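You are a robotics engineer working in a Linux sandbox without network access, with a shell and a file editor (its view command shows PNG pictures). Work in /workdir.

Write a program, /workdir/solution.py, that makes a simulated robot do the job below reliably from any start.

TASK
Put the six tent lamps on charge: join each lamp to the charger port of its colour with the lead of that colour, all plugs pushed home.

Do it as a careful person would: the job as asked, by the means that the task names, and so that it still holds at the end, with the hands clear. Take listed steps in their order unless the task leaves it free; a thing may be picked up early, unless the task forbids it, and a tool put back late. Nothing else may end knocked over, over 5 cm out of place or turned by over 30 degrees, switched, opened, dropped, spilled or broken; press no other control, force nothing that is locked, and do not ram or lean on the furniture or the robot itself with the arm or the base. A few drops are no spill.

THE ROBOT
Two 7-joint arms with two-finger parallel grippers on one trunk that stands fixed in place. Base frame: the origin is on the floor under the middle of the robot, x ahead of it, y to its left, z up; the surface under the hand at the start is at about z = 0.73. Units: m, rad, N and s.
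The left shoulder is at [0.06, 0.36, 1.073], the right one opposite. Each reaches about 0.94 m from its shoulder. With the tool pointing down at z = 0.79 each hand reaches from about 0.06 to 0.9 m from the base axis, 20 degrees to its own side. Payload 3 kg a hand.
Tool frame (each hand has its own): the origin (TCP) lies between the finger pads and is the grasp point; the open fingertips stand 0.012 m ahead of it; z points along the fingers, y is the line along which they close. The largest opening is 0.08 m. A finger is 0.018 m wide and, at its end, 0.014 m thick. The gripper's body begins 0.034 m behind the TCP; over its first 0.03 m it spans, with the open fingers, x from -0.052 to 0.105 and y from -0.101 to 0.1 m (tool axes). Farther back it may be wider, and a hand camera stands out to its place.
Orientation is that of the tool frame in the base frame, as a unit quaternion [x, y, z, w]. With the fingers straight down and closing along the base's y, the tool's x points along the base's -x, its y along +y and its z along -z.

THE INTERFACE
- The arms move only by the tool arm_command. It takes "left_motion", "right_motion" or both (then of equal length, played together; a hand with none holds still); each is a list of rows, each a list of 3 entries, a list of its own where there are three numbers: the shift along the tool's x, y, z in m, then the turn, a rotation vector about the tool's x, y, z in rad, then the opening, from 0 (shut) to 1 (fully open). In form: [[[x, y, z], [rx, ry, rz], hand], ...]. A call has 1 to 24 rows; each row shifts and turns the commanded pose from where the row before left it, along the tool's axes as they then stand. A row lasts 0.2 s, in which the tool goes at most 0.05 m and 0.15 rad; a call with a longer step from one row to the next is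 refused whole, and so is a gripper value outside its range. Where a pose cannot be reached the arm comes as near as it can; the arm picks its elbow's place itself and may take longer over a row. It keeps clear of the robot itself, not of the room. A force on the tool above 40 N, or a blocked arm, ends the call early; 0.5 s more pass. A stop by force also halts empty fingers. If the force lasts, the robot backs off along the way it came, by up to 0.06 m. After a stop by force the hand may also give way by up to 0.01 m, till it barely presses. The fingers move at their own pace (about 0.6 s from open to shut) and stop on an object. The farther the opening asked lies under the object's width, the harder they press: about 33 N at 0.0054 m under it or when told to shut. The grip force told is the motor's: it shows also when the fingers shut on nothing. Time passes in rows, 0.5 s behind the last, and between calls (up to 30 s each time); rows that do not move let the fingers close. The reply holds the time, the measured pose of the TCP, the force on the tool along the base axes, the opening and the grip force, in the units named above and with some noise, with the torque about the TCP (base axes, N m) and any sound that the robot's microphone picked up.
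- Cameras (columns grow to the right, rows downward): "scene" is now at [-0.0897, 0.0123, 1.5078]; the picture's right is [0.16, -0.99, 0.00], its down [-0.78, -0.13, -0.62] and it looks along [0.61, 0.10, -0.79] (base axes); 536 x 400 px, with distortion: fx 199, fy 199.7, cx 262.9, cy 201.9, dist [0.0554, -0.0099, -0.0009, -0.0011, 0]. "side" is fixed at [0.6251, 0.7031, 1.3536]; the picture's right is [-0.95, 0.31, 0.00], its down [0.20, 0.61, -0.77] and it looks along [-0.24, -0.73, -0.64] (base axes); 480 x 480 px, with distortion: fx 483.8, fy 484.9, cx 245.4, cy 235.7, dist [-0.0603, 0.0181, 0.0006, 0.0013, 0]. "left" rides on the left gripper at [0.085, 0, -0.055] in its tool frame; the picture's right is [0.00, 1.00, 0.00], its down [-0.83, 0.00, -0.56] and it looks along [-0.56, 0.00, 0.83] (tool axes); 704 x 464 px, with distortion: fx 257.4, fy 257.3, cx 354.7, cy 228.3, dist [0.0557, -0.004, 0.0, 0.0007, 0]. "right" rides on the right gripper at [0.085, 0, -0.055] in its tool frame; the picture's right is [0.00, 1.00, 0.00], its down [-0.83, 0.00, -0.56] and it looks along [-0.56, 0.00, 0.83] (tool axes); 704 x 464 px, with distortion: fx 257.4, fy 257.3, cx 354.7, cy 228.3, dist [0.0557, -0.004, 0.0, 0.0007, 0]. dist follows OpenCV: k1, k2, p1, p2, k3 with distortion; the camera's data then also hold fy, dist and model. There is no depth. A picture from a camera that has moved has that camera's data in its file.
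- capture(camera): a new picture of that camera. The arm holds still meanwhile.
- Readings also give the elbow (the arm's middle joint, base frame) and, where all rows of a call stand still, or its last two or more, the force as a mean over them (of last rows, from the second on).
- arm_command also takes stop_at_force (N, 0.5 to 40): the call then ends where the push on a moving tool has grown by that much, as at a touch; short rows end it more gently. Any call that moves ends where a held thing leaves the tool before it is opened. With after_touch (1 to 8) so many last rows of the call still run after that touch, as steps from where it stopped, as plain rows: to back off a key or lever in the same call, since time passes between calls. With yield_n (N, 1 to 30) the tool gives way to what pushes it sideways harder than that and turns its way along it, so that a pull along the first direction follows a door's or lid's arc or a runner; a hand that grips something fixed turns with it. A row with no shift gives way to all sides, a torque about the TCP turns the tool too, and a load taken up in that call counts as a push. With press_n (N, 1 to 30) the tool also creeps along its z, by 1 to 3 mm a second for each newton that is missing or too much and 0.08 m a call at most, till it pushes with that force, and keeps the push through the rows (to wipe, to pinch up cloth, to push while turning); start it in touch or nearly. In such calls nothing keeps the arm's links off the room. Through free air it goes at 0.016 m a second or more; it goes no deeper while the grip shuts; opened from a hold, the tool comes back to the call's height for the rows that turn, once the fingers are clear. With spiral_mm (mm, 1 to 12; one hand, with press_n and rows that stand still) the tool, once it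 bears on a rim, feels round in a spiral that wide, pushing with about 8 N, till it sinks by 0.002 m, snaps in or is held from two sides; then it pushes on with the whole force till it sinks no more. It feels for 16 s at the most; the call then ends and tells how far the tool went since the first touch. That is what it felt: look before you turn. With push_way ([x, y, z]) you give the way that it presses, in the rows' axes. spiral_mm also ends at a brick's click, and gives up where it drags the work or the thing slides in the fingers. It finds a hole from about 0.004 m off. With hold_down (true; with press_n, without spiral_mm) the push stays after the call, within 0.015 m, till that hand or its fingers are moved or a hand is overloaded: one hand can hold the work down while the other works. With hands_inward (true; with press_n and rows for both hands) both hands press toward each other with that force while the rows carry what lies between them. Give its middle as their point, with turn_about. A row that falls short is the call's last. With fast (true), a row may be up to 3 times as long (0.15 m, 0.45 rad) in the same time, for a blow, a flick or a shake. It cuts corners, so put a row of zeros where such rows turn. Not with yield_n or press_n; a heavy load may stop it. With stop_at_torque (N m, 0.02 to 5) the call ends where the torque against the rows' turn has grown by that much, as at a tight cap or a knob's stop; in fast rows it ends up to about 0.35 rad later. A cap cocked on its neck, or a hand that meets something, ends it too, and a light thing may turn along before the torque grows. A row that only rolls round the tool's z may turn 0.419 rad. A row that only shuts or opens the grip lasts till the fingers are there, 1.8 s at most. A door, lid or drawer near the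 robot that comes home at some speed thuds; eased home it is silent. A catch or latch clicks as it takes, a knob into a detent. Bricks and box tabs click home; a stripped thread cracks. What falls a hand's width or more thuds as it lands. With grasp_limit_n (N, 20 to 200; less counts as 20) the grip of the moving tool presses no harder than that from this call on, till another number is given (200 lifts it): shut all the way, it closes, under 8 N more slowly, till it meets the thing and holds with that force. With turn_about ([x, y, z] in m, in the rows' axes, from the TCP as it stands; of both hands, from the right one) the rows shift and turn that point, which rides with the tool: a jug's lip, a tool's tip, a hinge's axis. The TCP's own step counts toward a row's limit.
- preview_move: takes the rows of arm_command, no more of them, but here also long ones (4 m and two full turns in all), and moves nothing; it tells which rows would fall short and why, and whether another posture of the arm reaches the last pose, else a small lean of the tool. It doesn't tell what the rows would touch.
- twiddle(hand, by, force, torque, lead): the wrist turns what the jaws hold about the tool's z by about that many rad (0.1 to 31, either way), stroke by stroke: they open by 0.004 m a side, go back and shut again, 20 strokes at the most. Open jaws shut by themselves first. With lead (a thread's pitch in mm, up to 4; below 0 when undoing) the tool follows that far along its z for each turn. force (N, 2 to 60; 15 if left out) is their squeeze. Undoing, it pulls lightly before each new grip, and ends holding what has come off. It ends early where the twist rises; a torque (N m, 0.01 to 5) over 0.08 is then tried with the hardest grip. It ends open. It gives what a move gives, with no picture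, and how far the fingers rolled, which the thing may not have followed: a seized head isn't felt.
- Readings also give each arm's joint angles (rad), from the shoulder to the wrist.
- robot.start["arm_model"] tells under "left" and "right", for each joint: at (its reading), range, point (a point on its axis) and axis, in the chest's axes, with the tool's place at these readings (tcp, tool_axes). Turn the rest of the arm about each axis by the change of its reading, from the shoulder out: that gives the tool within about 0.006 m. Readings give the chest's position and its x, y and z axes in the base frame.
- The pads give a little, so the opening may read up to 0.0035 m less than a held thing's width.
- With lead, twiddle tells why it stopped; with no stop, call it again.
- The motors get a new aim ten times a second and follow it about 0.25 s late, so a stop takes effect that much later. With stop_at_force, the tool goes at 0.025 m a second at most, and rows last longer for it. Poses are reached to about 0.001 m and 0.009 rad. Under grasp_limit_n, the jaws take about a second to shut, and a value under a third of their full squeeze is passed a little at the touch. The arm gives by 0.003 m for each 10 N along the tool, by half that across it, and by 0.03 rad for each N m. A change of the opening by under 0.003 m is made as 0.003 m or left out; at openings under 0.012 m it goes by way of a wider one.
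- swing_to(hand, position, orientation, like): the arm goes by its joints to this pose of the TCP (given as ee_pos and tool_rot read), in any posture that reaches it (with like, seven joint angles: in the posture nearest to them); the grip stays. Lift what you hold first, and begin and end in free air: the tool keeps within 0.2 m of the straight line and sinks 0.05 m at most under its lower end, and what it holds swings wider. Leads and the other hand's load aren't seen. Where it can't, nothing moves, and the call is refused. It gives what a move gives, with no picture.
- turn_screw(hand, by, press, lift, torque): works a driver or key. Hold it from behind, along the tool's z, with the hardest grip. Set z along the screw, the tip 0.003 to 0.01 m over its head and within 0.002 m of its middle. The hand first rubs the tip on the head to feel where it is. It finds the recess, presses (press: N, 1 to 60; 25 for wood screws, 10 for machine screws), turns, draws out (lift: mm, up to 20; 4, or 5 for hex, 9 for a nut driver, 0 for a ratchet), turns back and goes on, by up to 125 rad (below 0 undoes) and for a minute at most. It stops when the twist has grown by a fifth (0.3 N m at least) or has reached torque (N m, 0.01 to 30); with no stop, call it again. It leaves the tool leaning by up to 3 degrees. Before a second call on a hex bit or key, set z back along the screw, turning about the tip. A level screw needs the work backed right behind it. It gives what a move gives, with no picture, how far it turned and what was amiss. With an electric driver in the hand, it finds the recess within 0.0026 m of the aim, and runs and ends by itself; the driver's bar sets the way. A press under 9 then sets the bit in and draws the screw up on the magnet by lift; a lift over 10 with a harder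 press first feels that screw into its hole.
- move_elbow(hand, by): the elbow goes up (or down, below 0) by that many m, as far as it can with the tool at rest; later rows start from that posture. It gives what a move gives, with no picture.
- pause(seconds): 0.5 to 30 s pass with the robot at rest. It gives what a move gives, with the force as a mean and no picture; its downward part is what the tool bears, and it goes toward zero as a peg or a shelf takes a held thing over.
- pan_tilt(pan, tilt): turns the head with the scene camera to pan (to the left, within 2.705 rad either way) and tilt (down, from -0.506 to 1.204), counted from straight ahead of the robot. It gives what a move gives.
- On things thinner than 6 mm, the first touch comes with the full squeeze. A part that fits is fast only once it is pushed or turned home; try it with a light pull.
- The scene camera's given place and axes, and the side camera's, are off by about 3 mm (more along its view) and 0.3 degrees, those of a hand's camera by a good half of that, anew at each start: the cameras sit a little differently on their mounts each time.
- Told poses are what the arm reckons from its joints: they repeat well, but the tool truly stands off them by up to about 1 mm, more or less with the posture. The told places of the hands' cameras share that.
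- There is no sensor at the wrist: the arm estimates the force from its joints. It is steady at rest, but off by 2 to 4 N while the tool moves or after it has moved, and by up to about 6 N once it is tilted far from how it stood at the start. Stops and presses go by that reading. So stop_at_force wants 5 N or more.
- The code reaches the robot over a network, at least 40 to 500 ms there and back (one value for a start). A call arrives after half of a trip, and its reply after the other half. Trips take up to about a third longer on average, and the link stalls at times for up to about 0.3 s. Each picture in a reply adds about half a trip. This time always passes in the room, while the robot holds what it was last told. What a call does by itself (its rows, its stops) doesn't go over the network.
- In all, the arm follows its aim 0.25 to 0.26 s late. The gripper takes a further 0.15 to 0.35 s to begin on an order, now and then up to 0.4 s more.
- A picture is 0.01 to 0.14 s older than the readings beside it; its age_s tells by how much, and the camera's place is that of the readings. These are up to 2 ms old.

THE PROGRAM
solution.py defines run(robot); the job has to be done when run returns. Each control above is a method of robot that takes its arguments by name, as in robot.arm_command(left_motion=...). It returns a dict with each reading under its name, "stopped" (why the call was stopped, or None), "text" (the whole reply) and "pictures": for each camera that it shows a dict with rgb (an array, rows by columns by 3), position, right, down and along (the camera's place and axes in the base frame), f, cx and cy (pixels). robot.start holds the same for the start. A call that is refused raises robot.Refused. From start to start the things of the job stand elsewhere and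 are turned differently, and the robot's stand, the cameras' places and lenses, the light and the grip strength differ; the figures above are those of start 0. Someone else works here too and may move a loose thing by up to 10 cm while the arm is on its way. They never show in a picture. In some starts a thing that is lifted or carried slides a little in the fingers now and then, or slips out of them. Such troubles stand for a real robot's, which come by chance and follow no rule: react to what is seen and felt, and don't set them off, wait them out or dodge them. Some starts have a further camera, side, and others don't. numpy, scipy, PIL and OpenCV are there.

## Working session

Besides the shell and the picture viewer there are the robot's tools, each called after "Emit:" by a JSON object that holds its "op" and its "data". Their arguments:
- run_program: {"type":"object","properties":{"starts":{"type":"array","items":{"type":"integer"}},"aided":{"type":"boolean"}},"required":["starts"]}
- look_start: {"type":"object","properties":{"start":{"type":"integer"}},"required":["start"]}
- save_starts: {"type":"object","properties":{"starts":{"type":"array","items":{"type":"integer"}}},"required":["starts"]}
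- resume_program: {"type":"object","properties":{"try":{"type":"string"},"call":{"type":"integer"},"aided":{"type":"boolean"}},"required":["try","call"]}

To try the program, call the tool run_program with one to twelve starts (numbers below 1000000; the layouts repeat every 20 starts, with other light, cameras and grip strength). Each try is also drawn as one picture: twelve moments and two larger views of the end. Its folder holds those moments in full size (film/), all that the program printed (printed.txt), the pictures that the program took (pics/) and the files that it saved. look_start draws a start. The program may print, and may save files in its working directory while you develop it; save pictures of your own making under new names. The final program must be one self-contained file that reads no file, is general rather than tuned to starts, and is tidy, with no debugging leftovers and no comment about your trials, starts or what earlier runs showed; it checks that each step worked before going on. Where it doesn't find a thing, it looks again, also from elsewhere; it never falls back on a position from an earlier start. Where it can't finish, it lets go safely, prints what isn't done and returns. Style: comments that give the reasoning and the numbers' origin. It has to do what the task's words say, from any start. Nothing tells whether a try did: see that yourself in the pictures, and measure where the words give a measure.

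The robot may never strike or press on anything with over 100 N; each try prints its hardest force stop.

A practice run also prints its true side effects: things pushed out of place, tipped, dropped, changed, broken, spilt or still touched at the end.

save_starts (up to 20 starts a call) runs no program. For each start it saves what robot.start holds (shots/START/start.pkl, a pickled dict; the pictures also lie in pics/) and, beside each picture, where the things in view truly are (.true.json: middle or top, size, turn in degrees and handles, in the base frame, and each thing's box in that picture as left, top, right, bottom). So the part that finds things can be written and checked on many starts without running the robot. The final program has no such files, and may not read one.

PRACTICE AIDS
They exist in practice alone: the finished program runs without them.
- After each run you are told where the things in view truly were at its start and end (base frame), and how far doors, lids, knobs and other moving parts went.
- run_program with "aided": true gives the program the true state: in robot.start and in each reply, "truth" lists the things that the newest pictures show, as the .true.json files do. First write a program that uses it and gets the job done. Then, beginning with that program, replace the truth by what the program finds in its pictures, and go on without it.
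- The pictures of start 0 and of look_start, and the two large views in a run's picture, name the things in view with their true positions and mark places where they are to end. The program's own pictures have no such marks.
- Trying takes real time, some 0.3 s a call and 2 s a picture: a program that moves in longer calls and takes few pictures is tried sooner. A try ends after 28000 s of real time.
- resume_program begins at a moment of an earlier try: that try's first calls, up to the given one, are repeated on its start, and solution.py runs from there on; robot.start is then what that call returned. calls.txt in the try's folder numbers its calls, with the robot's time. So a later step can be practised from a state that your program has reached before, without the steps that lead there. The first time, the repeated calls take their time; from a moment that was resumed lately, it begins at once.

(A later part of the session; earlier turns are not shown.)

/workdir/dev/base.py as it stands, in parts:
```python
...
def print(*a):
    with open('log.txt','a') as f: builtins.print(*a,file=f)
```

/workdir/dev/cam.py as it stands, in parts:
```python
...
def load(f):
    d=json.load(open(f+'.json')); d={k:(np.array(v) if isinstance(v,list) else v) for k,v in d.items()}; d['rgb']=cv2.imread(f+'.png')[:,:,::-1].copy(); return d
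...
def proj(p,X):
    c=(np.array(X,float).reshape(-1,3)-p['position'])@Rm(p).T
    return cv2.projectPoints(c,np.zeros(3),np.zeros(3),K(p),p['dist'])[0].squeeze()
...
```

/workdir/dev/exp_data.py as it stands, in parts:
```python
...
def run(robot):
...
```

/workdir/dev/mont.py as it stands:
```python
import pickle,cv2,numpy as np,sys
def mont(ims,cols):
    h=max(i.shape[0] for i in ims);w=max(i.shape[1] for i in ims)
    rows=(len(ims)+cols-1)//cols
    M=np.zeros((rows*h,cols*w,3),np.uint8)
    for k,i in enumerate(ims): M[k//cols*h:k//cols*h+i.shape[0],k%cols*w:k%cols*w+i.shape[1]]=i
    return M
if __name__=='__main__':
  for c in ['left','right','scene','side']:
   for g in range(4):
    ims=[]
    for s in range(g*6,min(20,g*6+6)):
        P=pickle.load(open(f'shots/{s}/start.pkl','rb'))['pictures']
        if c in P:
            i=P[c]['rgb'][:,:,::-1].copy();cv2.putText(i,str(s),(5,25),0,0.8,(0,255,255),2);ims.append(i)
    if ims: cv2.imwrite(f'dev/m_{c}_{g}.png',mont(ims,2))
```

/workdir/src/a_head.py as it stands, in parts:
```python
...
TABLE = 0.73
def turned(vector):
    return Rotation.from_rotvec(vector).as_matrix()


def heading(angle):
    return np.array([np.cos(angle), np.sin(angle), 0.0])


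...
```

View /workdir/dev/a.png

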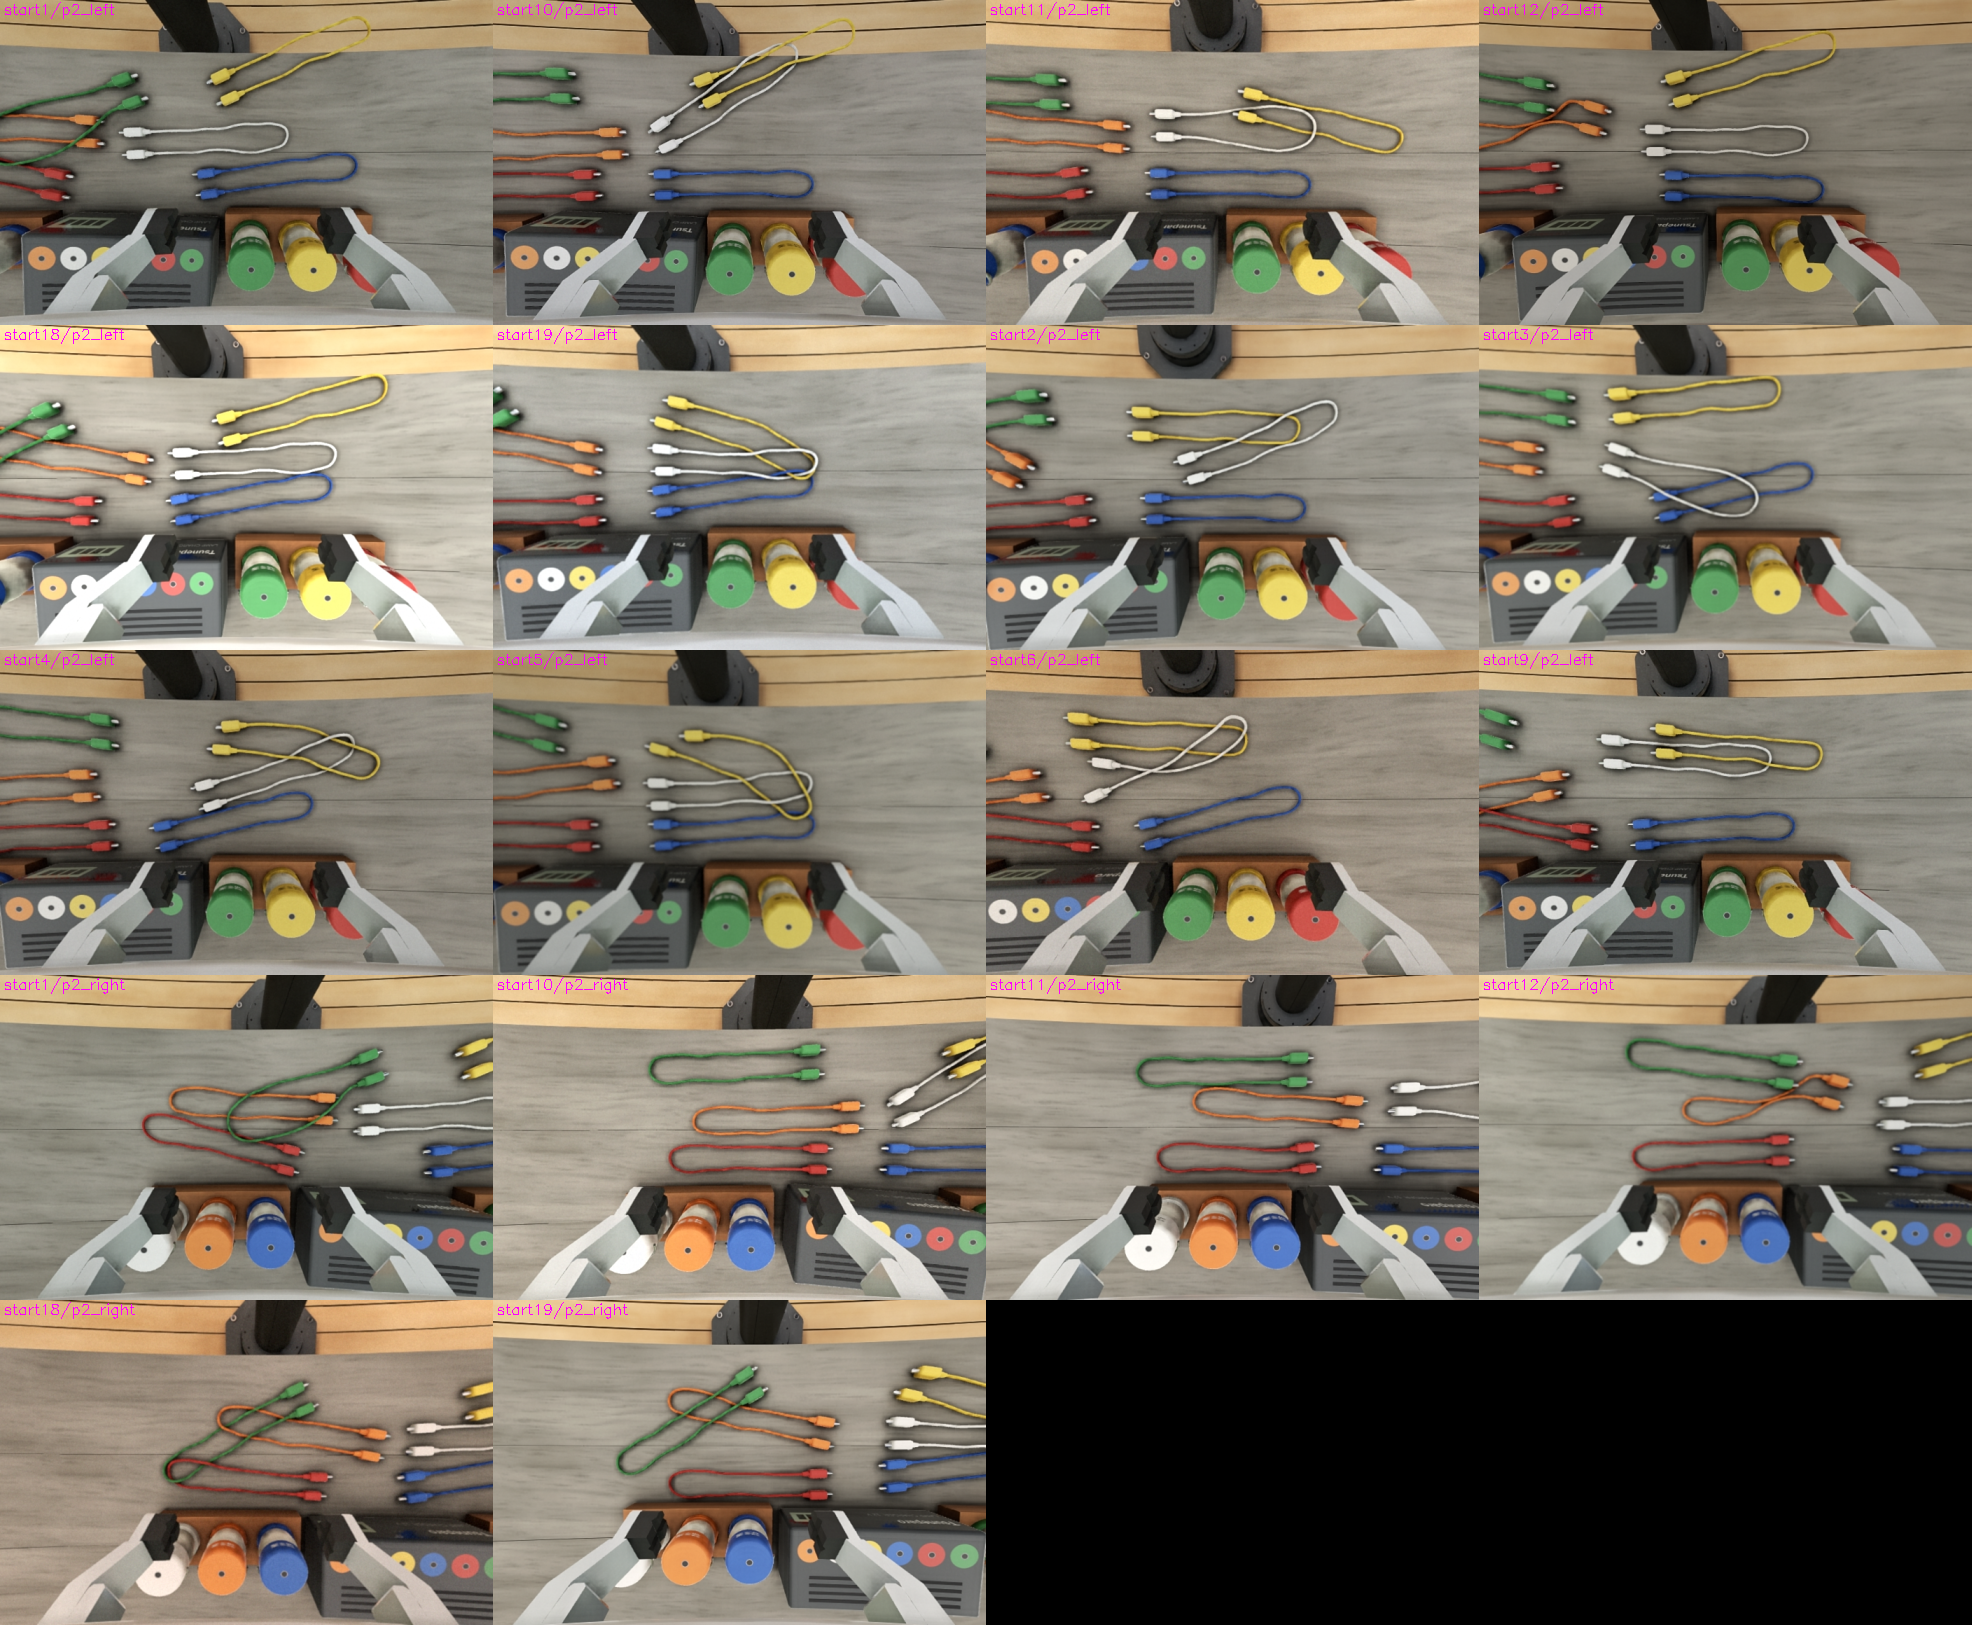

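```bash
cd /workdir; cat > src/b_view.py <<'E'


# ---------------------------------------------------------------------------------- pictures

COLOURS = ('red', 'orange', 'yellow', 'green', 'blue', 'white')
CAMERA = np.array([0.085, 0.0, -0.055])      # the hand camera's place in the tool frame


def box_corners(xs, ys, zs):
    return np.array(list(itertools.product(xs, ys, zs)), float)


class Plan:
    """A square grid on a level plane; rows run along x and columns along y."""

    def __init__(self, low, high, cell=0.001):
        self.low, self.cell = np.array(low[:2], float), cell
        self.shape = tuple(np.ceil((np.array(high[:2]) - self.low) / cell).astype(int) + 1)

    def points(self, z):
        x, y = np.indices(self.shape) * self.cell
        return np.stack([x + self.low[0], y + self.low[1], np.full(self.shape, z)], -1)

    def place(self, index):
        return self.low + np.asarray(index) * self.cell

    def index(self, points):
        return (np.asarray(points)[..., :2] - self.low) / self.cell

    def sample(self, layer, points, order=1, outside=0.0):
        return ndimage.map_coordinates(layer, np.moveaxis(self.index(points), -1, 0),
                                       order=order, cval=outside)


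class View:
    """A picture of a hand camera with its geometry."""

    def __init__(self, picture, hand, tool, tool_axes, opening):
        self.hand, self.tool, self.tool_axes, self.opening = hand, tool, tool_axes, opening
        self.rgb = np.asarray(picture['rgb'], np.float32)
        self.focal = np.array([picture['f'], picture.get('fy', picture['f'])])
        self.centre = np.array([picture['cx'], picture['cy']])
        self.dist = np.array(picture.get('dist', np.zeros(5)), float)
        self.told = (np.array(picture['position'], float),
                     np.array([picture['right'], picture['down'], picture['along']], float))
        self.remount(np.zeros(6))
        self.clear = np.ones(self.rgb.shape[:2], np.uint8)
        self.clear[-20:] = 0                      # the edge of the palm
        for side in (1, -1):
            # A finger with 3 mm to spare: the pad, and the root that widens toward the palm.
            inner = opening / 2 - 0.003
            self.hide(tool + np.r_[
                box_corners((-0.012, 0.012), (side * inner, side * (inner + 0.02)), (0.015,)),
                box_corners((-0.014, 0.016), (side * inner, side * (inner + 0.035)), (-0.04,))
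            ] @ tool_axes.T)

    def remount(self, error):
        """Correct the told pose by the mount's error (a shift and a turn in camera axes)."""
        position, rows = self.told
        self.position = position + error[:3] @ rows
        self.rows = turned(error[3:]) @ rows

    def project(self, points):
        local = (np.asarray(points) - self.position) @ self.rows.T
        depth = np.maximum(local[..., 2], 1e-4)
        x, y = np.clip(local[..., 0] / depth, -2.5, 2.5), np.clip(local[..., 1] / depth, -2.5, 2.5)
        k1, k2, p1, p2, k3 = self.dist
        r2 = x * x + y * y
        held = np.minimum(r2, 3.0)                # the polynomial is valid inside the picture only
        gain = 1 + held * (k1 + held * (k2 + held * k3))
        return np.stack([x * gain + 2 * p1 * x * y + p2 * (r2 + 2 * x * x),
                         y * gain + p1 * (r2 + 2 * y * y) + 2 * p2 * x * y], -1) * self.focal + self.centre

    def on_plane(self, pixel, z):
        matrix = np.array([[self.focal[0], 0, self.centre[0]], [0, self.focal[1], self.centre[1]], [0, 0, 1]])
        flat = cv2.undistortPoints(np.array(pixel, float).reshape(1, 1, 2), matrix, self.dist)
        ray = np.append(flat.ravel(), 1) @ self.rows
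        return self.position + ray * (z - self.position[2]) / ray[2]

    def hide(self, corners, mask=None):
        """Blank out the convex body with these corners."""
        ahead = corners[(corners - self.position) @ self.rows[2] > 0.005]
        if len(ahead) >= 3:
            outline = cv2.convexHull(self.project(ahead).round().astype(np.int32))
            cv2.fillConvexPoly(self.clear if mask is None else mask, outline, 0)

    def warp(self, points, mask=None):
        """The colours seen at a 2-D array of points, and which of these points are in sight."""
        pixels = self.project(points).astype(np.float32)
        return (cv2.remap(self.rgb, pixels, None, cv2.INTER_LINEAR, borderMode=cv2.BORDER_REPLICATE),
                cv2.remap(self.clear if mask is None else mask, pixels, None, cv2.INTER_NEAREST) > 0)
E
cat > dev/lib.py <<'E'
import glob,pickle,sys,os,json
sys.path.insert(0,'/workdir/dev')
for _f in sorted(glob.glob('/workdir/src/[a-y]_*.py')): exec(compile(open(_f).read(),_f,'exec'))
from mont import mont
np.set_printoptions(precision=4,suppress=True,linewidth=200)
def pkview(f):
    p=pickle.load(open(f,'rb'));v=View(p,p['hand'],np.array(p['tcp']),Rotation.from_quat(p['quat']).as_matrix(),p['width']);v.truth=p.get('truth');return v
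def save(ims,cols=1,name='a',sc=1):
    ims=[np.clip(i,0,255).astype(np.uint8) for i in ims];ims=[(i[:,:,::-1] if i.ndim==3 else np.dstack([i]*3)) for i in ims]
    m=mont(ims,cols)
    if sc!=1: m=cv2.resize(m,None,fx=sc,fy=sc,interpolation=cv2.INTER_AREA if sc<1 else cv2.INTER_CUBIC)
    cv2.imwrite(f'/workdir/dev/{name}.png',m)
RUNS=sorted(glob.glob('/workdir/runs/008_*'),key=lambda s:int(s.split('start')[1]))
def truth_plugs(run):
    s=int(run.split('start')[1].split('/')[0])%20;T={}
    for c in ['scene','left','right','side']:
        for t in json.load(open(f'/workdir/shots/{s}/pics/000_{c}.true.json'))['things']:
            if 'plug' in t['name']: T[tuple(t['centre'])]=t['name'].split()[0]
    return [(c,np.array(p)) for p,c in T.items()]
E
cd dev; cat > t1.py <<'E'
from lib import *
ims=[]
for n in ('p1_left','p5_left'):
    v=pkview(RUNS[5]+f'/{n}.pkl');ims.append(v.rgb*(0.6+0.4*v.clear[...,None]))
for r in (RUNS[5],RUNS[10]):
  v=pkview(r+'/p5_left.pkl');P=np.mean([p for c,p in truth_plugs(r) if c=='yellow'],0)
  pl=Plan(P-[0.025,0.04,0],P+[0.025,0.04,0],0.000115);im,ok=v.warp(pl.points(0.7365));
  for k in range(0,700,87): im[::4,k]=0
  for k in range(0,430,87): im[k,::4]=0
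  ims.append(im)
save(ims,2)
for r in RUNS:
  for n in ('p2_left','p2_right'):
    v=pkview(r+f'/{n}.pkl');T=truth_plugs(r);c=np.mean([p for _,p in T],0)
    pl=Plan(c-[.08,.3,0],c+[.08,.3,0],0.002);im,ok=v.warp(pl.points(0.7365));g=np.median(im[ok],0)
    o={}
    for col,p in T:
        if abs(p[1]-v.position[1])<0.22:
            i,k=v.warp(p[None,None]);rgb=i/g*100
            if k.all(): h=cv2.cvtColor((rgb/255).astype(np.float32),cv2.COLOR_RGB2HSV)[0,0];o[col[0]]=f'{h[0]:3.0f}/{h[1]:.2f}/{h[2]*2.55:.2f}'
    print(r[-7:],g.round(),np.percentile(im[ok].min(1),99.3).round(),o)
E
python3 t1.py
```

```text
_start1 [117. 114. 104.] 209.0 {'y': ' 53/0.54/1.78', 'g': '136/0.47/1.26', 'b': '222/0.69/1.57'}
_start1 [128. 123. 110.] 228.0 {'r': '359/0.61/1.45', 'g': '138/0.50/1.30', 'o': ' 26/0.63/1.66'}
_start2 [133. 128. 115.] 226.0 {'y': ' 54/0.49/1.77', 'b': '223/0.68/1.46'}
_start2 [149. 137. 123.] 237.0 {'r': '359/0.62/1.37', 'g': '138/0.46/1.25', 'o': ' 27/0.60/1.67'}
_start3 [141. 136. 121.] 223.0 {'y': ' 54/0.49/1.70', 'b': '222/0.70/1.47'}
_start3 [130. 127. 115.] 209.0 {'r': '  0/0.63/1.30', 'y': ' 55/0.50/1.69', 'g': '137/0.47/1.24', 'o': ' 28/0.59/1.64'}
_start4 [123. 116. 104.] 198.0 {'y': ' 55/0.49/1.69', 'g': '137/0.46/1.24', 'b': '222/0.72/1.48'}
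_start4 [136. 132. 124.] 220.0 {'r': '359/0.62/1.28', 'g': '138/0.47/1.29', 'o': ' 29/0.57/1.65'}
_start5 [115. 110.  97.] 184.0 {'y': ' 55/0.48/1.74', 'b': '222/0.69/1.59', 'o': ' 29/0.56/1.65'}
_start5 [144. 133. 120.] 227.0 {'r': '359/0.61/1.34', 'g': '137/0.46/1.23', 'o': ' 29/0.57/1.63'}
_start6 [129. 118. 104.] 209.0 {'y': ' 55/0.52/1.74', 'b': '222/0.70/1.53'}
_start6 [137. 130. 120.] 238.0 {'r': '359/0.62/1.43', 'y': ' 56/0.51/1.77', 'g': '138/0.47/1.30', 'o': ' 28/0.58/1.78'}
_start9 [123. 118. 106.] 218.0 {'y': ' 55/0.51/1.76', 'b': '223/0.73/1.53'}
_start9 [140. 138. 124.] 229.0 {'r': '  0/0.63/1.31', 'g': '137/0.48/1.22', 'o': ' 29/0.59/1.64'}
start10 [128. 122. 113.] 212.0 {'y': ' 55/0.53/1.64', 'b': '222/0.71/1.49', 'o': ' 30/0.59/1.67'}
start10 [149. 138. 123.] 227.0 {'r': '  0/0.62/1.36', 'g': '136/0.48/1.21', 'o': ' 30/0.58/1.68'}
start11 [139. 129. 114.] 226.0 {'y': ' 55/0.48/1.80', 'b': '222/0.67/1.52', 'o': ' 29/0.57/1.72'}
start11 [139. 129. 118.] 231.0 {'r': '360/0.61/1.38', 'g': '137/0.46/1.26', 'o': ' 28/0.60/1.71'}
start12 [112. 105.  93.] 188.0 {'y': ' 54/0.54/1.77', 'b': '223/0.70/1.44', 'o': ' 27/0.60/1.75'}
start12 [129. 122. 110.] 202.0 {'r': '359/0.59/1.44', 'g': '138/0.48/1.28', 'o': ' 28/0.61/1.67'}
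start18 [168. 160. 145.] 255.0 {'y': ' 67/0.45/1.60', 'b': '222/0.68/1.55', 'o': ' 38/0.51/1.52'}
start18 [134. 116. 100.] 209.0 {'r': '359/0.58/1.50', 'g': '138/0.50/1.32', 'o': ' 30/0.60/1.77'}
start19 [147. 142. 131.] 251.0 {'y': ' 57/0.47/1.73', 'b': '222/0.68/1.62'}
start19 [141. 130. 116.] 228.0 {'r': '360/0.64/1.33', 'g': '139/0.46/1.26', 'o': ' 29/0.56/1.68'}
```

View /workdir/dev/a.png

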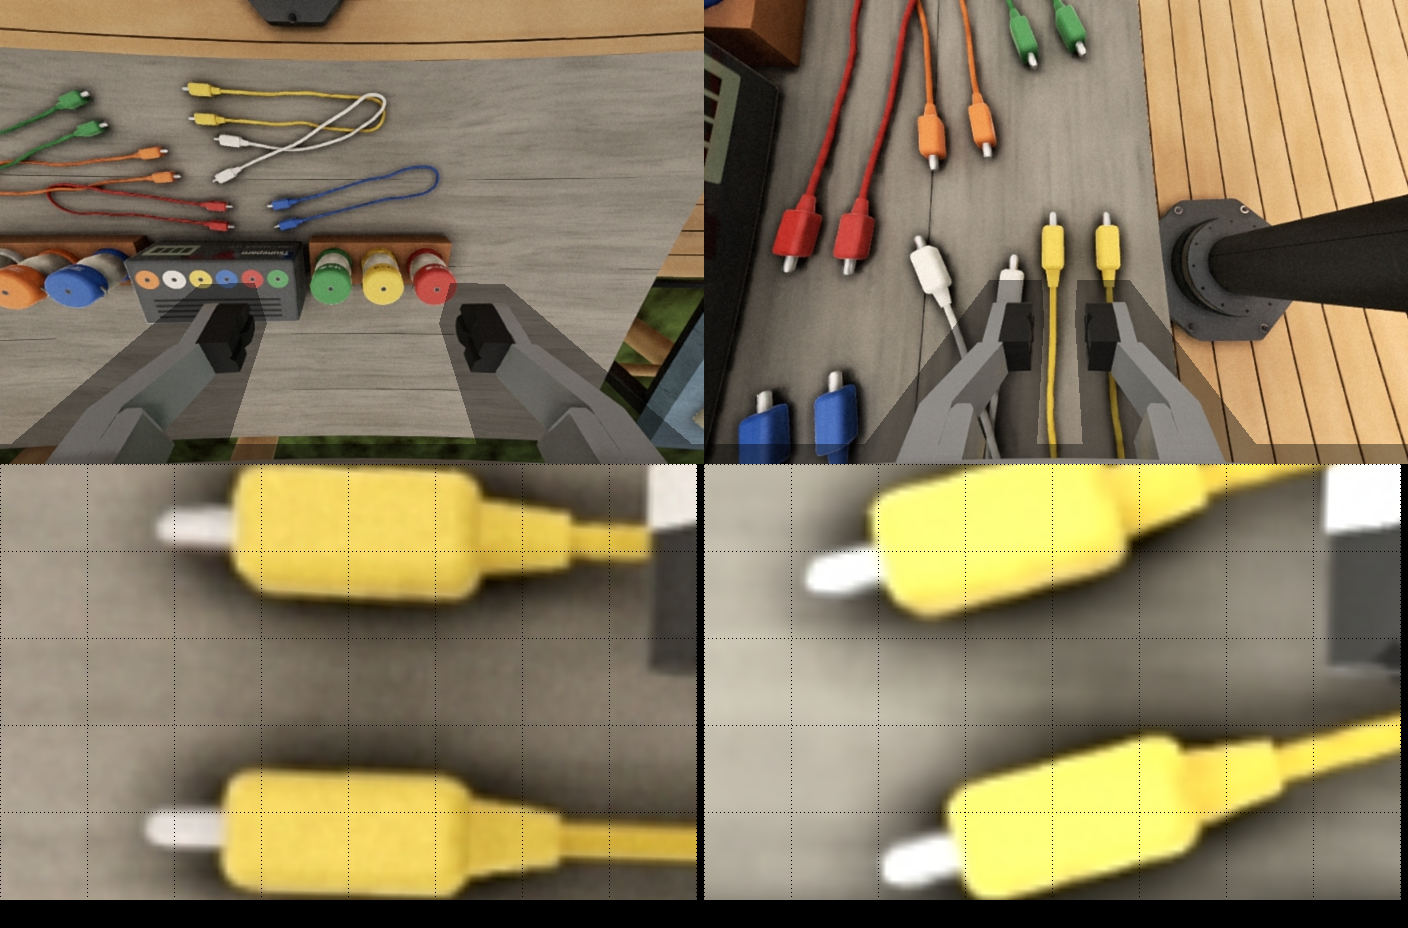

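```bash
cd /workdir; cat > src/c_holes.py <<'E'


# ----------------------------------------------------------------------------------- colours

# Hue (degrees) and chroma of the five paints, relative to the grey of the table.
PAINT = {'red': (0, 0.85), 'orange': (29, 1.0), 'yellow': (57, 0.88), 'green': (137, 0.6), 'blue': (222, 1.05)}


def ramp(value, low, high):
    return np.clip((value - low) / (high - low), 0.0, 1.0)


def table_grey(view):
    """The table fills most of any downward picture; its colour is the white balance."""
    pixels = view.rgb[::4, ::4][view.clear[::4, ::4] > 0]
    high, low = pixels.max(1), pixels.min(1)
    pale = pixels[(high - low < 0.33 * high) & (high > 60)]
    return np.median(pale if len(pale) > 200 else pixels, axis=0).astype(np.float32)


def paint_layers(rgb, grey, light=1.0):
    """How much each pixel (0 to 1) shows each colour; light is the table's local brightness."""
    relative = (rgb / grey).astype(np.float32)
    hue, saturation, value = np.moveaxis(cv2.cvtColor(relative, cv2.COLOR_RGB2HSV), -1, 0)
    # Overexposure clips red first, which would make orange look yellow.
    hue = np.where((rgb[..., 0] > 248) & (hue > 29) & (hue < 55) & (rgb[..., 1] < 232), 29, hue)
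    away = np.array([np.abs((hue - own + 180) % 360 - 180) for own, _ in PAINT.values()])
    nearest = np.where(away.min(0) < 40, away.argmin(0), -1)
    chroma = saturation * value / light
    layers = {name: (nearest == i) * ramp(chroma / full, 0.17, 0.5) * ramp(saturation, 0.15, 0.25)
              for i, (name, (_, full)) in enumerate(PAINT.items())}
    # White is about 1.7 times as bright as the table, unless the sensor clips before that.
    top = np.minimum(1.6, 252 / (grey.max() * light))
    layers['white'] = (ramp(relative.min(-1) / light, 1 + 0.25 * (top - 1), 1 + 0.8 * (top - 1))
                       * (1 - ramp(saturation, 0.17, 0.25)))
    return {name: layer.astype(np.float32) for name, layer in layers.items()}


# ------------------------------------------------------------------------------------- holes

# Height of the face round a hole, and radius of its painted disc.
FACE = {'port': TABLE + 0.069, 'lamp': TABLE + 0.094}
DISC = {'port': 0.0145, 'lamp': 0.026}


def circle(radius, count=16):
    return radius * np.array([heading(a) for a in np.arange(count) * 2 * np.pi / count])


def find_holes(view):
    """Open holes in sight: a dark dot in an evenly painted disc. Gives {(kind, colour): pixel}."""
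    grey = table_grey(view)
    plan = Plan(view.position - 0.42, view.position + 0.42)
    rgb, seen = view.warp(plan.points((FACE['port'] + FACE['lamp']) / 2))
    bright = cv2.GaussianBlur(rgb.max(-1), (0, 0), 1.0)
    rim = np.zeros((15, 15), np.uint8)
    cv2.circle(rim, (7, 7), 7, 1, 1)
    depth = 1 - bright / np.maximum(cv2.erode(bright, rim), 1)
    peaks = (depth > 0.15) & (depth == cv2.dilate(depth, np.ones((9, 9), np.uint8))) & seen
    found = {}
    for index in np.argwhere(peaks):
        pixel = view.project(np.append(plan.place(index), (FACE['port'] + FACE['lamp']) / 2))
        for kind, radius in DISC.items():
            centre = view.on_plane(pixel, FACE[kind])
            rings = np.array([circle(share * radius) for share in (0.5, 0.72, 1.25)])
            colours, visible = view.warp(centre + rings)
            if not visible[:2].all():
                continue
            paint = np.median(colours[:2].reshape(-1, 3), axis=0)
            alike = np.linalg.norm(colours - paint, axis=-1) < 0.2 * np.linalg.norm(paint)
            # The disc has to end where one of this kind ends. A cable may cross part of it.
            score = alike[:2].mean() - 0.5 * alike[2].mean()
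            layers = paint_layers(paint[None, None], grey)
            colour = max(layers, key=lambda name: layers[name][0, 0])
            if (alike[:2].mean() > 0.8 and alike[2].mean() < 0.5 and layers[colour][0, 0] > 0.5
                    and score > found.get((kind, colour), (0,))[0]):
                found[kind, colour] = (score, dot_centre(view, centre))
    return {key: view.project(point) for key, (_, point) in found.items()}


def dot_centre(view, point):
    """The middle of the dark dot near this point, to a fraction of a pixel."""
    for _ in range(3):
        points = Plan(point - 0.0055, point + 0.0055, 0.00025).points(point[2])
        bright = view.warp(points)[0].sum(-1)
        inside = np.linalg.norm(points - point, axis=-1) < 0.0052
        weight = np.maximum(0.88 * np.percentile(bright[inside], 80) - bright, 0) * inside + 1e-9
        point = np.tensordot(weight, points, 2) / weight.sum()
    return point


def adjust(sightings):
    """Fit the holes and the errors of both cameras' mounts to sightings (view, key, pixel).

    The mounts are off by about 2 mm and 0.2 degrees. Views with the wrist turned differently
    separate that from the holes' places. Gives the holes and each hand's correction."""
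    keys = sorted({key for _, key, _ in sightings})
    first = {key: view.on_plane(pixel, FACE[key[0]]) for view, key, pixel in sightings}
    views = {view for view, _, _ in sightings}
    spread = np.tile([0.0015] * 3 + [0.003] * 3, 2)

    def unpack(x):
        mounts = dict(zip(('left', 'right'), (x[:12] * spread).reshape(2, 6)))
        for view in views:
            view.remount(mounts[view.hand])
        return {key: first[key] + 0.001 * np.append(x[12 + 2 * i:14 + 2 * i], 0) for i, key in enumerate(keys)}, mounts

    def misfit(x):
        holes, _ = unpack(x)
        return np.concatenate([x[:12]] + [(view.project(holes[key]) - pixel) / 0.5 for view, key, pixel in sightings])

    return unpack(optimize.least_squares(misfit, np.zeros(12 + 2 * len(keys)), loss='soft_l1', f_scale=2.0).x)
E
cd dev; cat > t2.py <<'E'
from lib import *
import time
for r in RUNS:
    S=[];cnt=[];t=time.time()
    for n in ('p1','p2','p3'):
        for h in ('left','right'):
            v=pkview(r+f'/{n}_{h}.pkl');H=find_holes(v);cnt.append(len(H));S+=[(v,k,p) for k,p in H.items()]
    raw={}
    for v,k,p in S: raw.setdefault(k,[]).append(v.on_plane(p,FACE[k[0]]))
    sp=max(np.ptp(np.array(a),axis=0).max() for a in raw.values())
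    holes,m=adjust(S)
    res=np.array([np.linalg.norm(v.project(holes[k])-p) for v,k,p in S])
    P=np.array(sorted([p for k,p in holes.items() if k[0]=='port'],key=lambda p:p[1]));c=P.mean(0);u=(P[-1]-P[0])/np.linalg.norm(P[-1]-P[0]);n=np.array([u[1],-u[0],0])
    L=np.array(sorted([p for k,p in holes.items() if k[0]=='lamp'],key=lambda p:p[1]))
    print(r[-7:],cnt,len(holes),f'spread {sp*1000:.1f} res {res.mean():.2f} {res.max():.1f} c',c[:2],f'yaw {np.degrees(np.arctan2(-u[0],u[1])):.1f}',(np.diff(P@u)*1000).round(1),((L-c)@u*1000).round(0),((L-c)@n*1000).round(0),f'{time.time()-t:.1f}s')
    print('     ',(m['left']*1000).round(1),(m['right']*1000).round(1))
E
python3 t2.py
```

```text
_start1 [10, 9, 3, 3, 5, 5] 12 spread 3.3 res 0.19 0.5 c [0.5799 0.052 ] yaw -3.0 [36.2 35.8 36.1 36.2 36.1] [-314. -242. -170.  166.  238.  310.] [ 16.  12.   8.  -9. -13. -16.] 0.7s
      [-0.2  1.3 -0.8  0.9 -2.8 -1.8] [ 0.8 -0.3  0.3 -1.7 -3.7 -0.5]
_start2 [6, 6, 4, 4, 5, 5] 11 spread 260.7 res 6.10 173.2 c [0.7765 0.0364] yaw 0.6 [35.6 35.9 71.5 36.5] [-300. -228. -157.  180.  252.  325.] [-1.  0.  1.  6.  7.  9.] 0.7s
      [-0.4  0.1 -0.6 -1.2 -4.2 -1.6] [-2.1  0.5 -0.2  0.5 -1.3  0.6]
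_start3 [10, 9, 4, 3, 5, 5] 12 spread 106.0 res 4.94 162.1 c [0.6283 0.0508] yaw 0.6 [36.1 36.2 35.8 35.9 36.8] [-313. -241. -169.  167.  239.  311.] [-1. -1. -0.  3.  4.  5.] 0.6s
      [ 0.  -1.  -0.1  0.8  0.6  2.6] [-0.5 -1.4  0.9  0.6  0.   5.3]
_start4 [11, 9, 4, 2, 5, 5] 12 spread 7.9 res 0.24 0.7 c [0.6307 0.1007] yaw 0.1 [36.  36.  35.8 36.  36.2] [-312. -239. -168.  168.  240.  312.] [-0. -0. -0. -0. -0. -0.] 0.8s
      [ 2.  -1.1 -2.2 -2.2 -0.9 -0.4] [-0.1  1.3  1.7 -1.8  5.1  1.3]
_start5 [9, 10, 4, 3, 6, 5] 12 spread 7.0 res 0.26 0.6 c [ 0.6263 -0.046 ] yaw -1.8 [36.1 36.3 35.3 36.2 36.2] [-317. -245. -173.  164.  236.  308.] [13. 11.  9. -2. -4. -6.] 0.7s
      [ 1.5 -0.3  1.2  0.5 -3.2 -0.9] [ 0.4 -0.7  2.8  3.8 -1.8 -3.6]
_start6 [6, 9, 4, 3, 4, 6] 11 spread 7.4 res 0.24 0.8 c [0.7296 0.0002] yaw -0.1 [36.1 36.1 36.2 36.3 35.8] [-240. -168.  168.  240.  312.] [-0. -0. -0. -0. -0.] 0.7s
      [ 0.4 -0.4  3.3  1.  -2.9  0.3] [-1.   0.3  1.  -0.1 -2.  -1. ]
_start9 [11, 9, 3, 3, 5, 4] 12 spread 4.9 res 0.18 0.4 c [0.6838 0.0581] yaw -1.6 [36.1 35.9 35.9 36.  36.3] [-321. -249. -176.  159.  231.  303.] [  5.   3.  -0.  -8. -10. -12.] 0.7s
      [-1.4  0.3  0.4 -1.8  0.5  0.6] [ 1.6  1.5 -0.4  0.4 -1.3  3. ]
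start10 [10, 9, 3, 4, 6, 4] 12 spread 5.1 res 0.35 0.7 c [0.5746 0.0587] yaw -4.0 [36.1 35.7 35.6 36.2 35.9] [-319. -247. -175.  160.  231.  303.] [ 27.  22.  17.  -6. -11. -15.] 0.7s
      [ 1.8 -0.1 -0.2 -1.3  0.7 -2.7] [ 3.5  0.6  2.7 -0.3  6.1 -1.9]
start11 [9, 11, 2, 3, 6, 5] 12 spread 6.8 res 0.22 0.5 c [ 0.6805 -0.0496] yaw -0.1 [36.2 35.4 36.1 36.3 35.8] [-312. -241. -169.  168.  240.  312.] [-0. -0. -0. -0. -0. -0.] 0.7s
      [ 0.4 -0.1  1.9  0.3 -2.8  0.4] [ 1.1  1.3  4.  -2.2 -2.1 -0.4]
start12 [9, 9, 2, 3, 6, 5] 12 spread 5.4 res 0.30 0.5 c [0.5809 0.0004] yaw -0.1 [36.  35.4 35.9 36.2 35.9] [-312. -240. -168.  168.  240.  312.] [ 0. -0. -0. -0. -0. -0.] 0.7s
      [-0.7 -1.   1.4 -5.  -2.  -1.6] [ 1.6  0.9  1.7 -3.   5.5  0.1]
start18 [11, 9, 3, 3, 6, 5] 12 spread 5.3 res 0.21 0.4 c [0.6298 0.0992] yaw -0.1 [36.  35.7 36.1 36.  36.1] [-312. -240. -168.  168.  240.  312.] [ 0.  0. -0. -0. -0. -0.] 0.8s
      [-0.3  1.3  0.9  1.  -1.6 -0.3] [ 0.4 -0.9  0.8 -1.   2.5  3.3]
start19 [11, 9, 4, 3, 5, 5] 12 spread 4.8 res 0.27 0.9 c [0.6303 0.1005] yaw 0.1 [36.2 36.2 35.7 36.1 36.1] [-313. -240. -167.  168.  240.  312.] [-0. -0. -1. -0. -0.  0.] 0.8s
      [ 1.2  0.5 -1.3 -0.7  2.1 -2.4] [3.6 1.1 2.9 0.5 3.5 1.9]
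```

```bash
cd /workdir/dev; cat > t3.py <<'E'
from lib import *
ims=[]
for r,n in ((RUNS[1],'p1_left'),(RUNS[1],'p1_right'),(RUNS[1],'p2_left'),(RUNS[1],'p2_right'),(RUNS[2],'p2_left'),(RUNS[2],'p2_right')):
    v=pkview(r+f'/{n}.pkl');im=(v.rgb*(0.6+0.4*v.clear[...,None])).astype(np.uint8)
    for k,p in find_holes(v).items(): cv2.putText(im,k[0][0]+k[1][0],tuple(p.astype(int)),0,0.5,(255,0,255),1)
    ims.append(im)
save(ims,3,sc=0.8)
E
python3 t3.py
```

```text
(no output)
```

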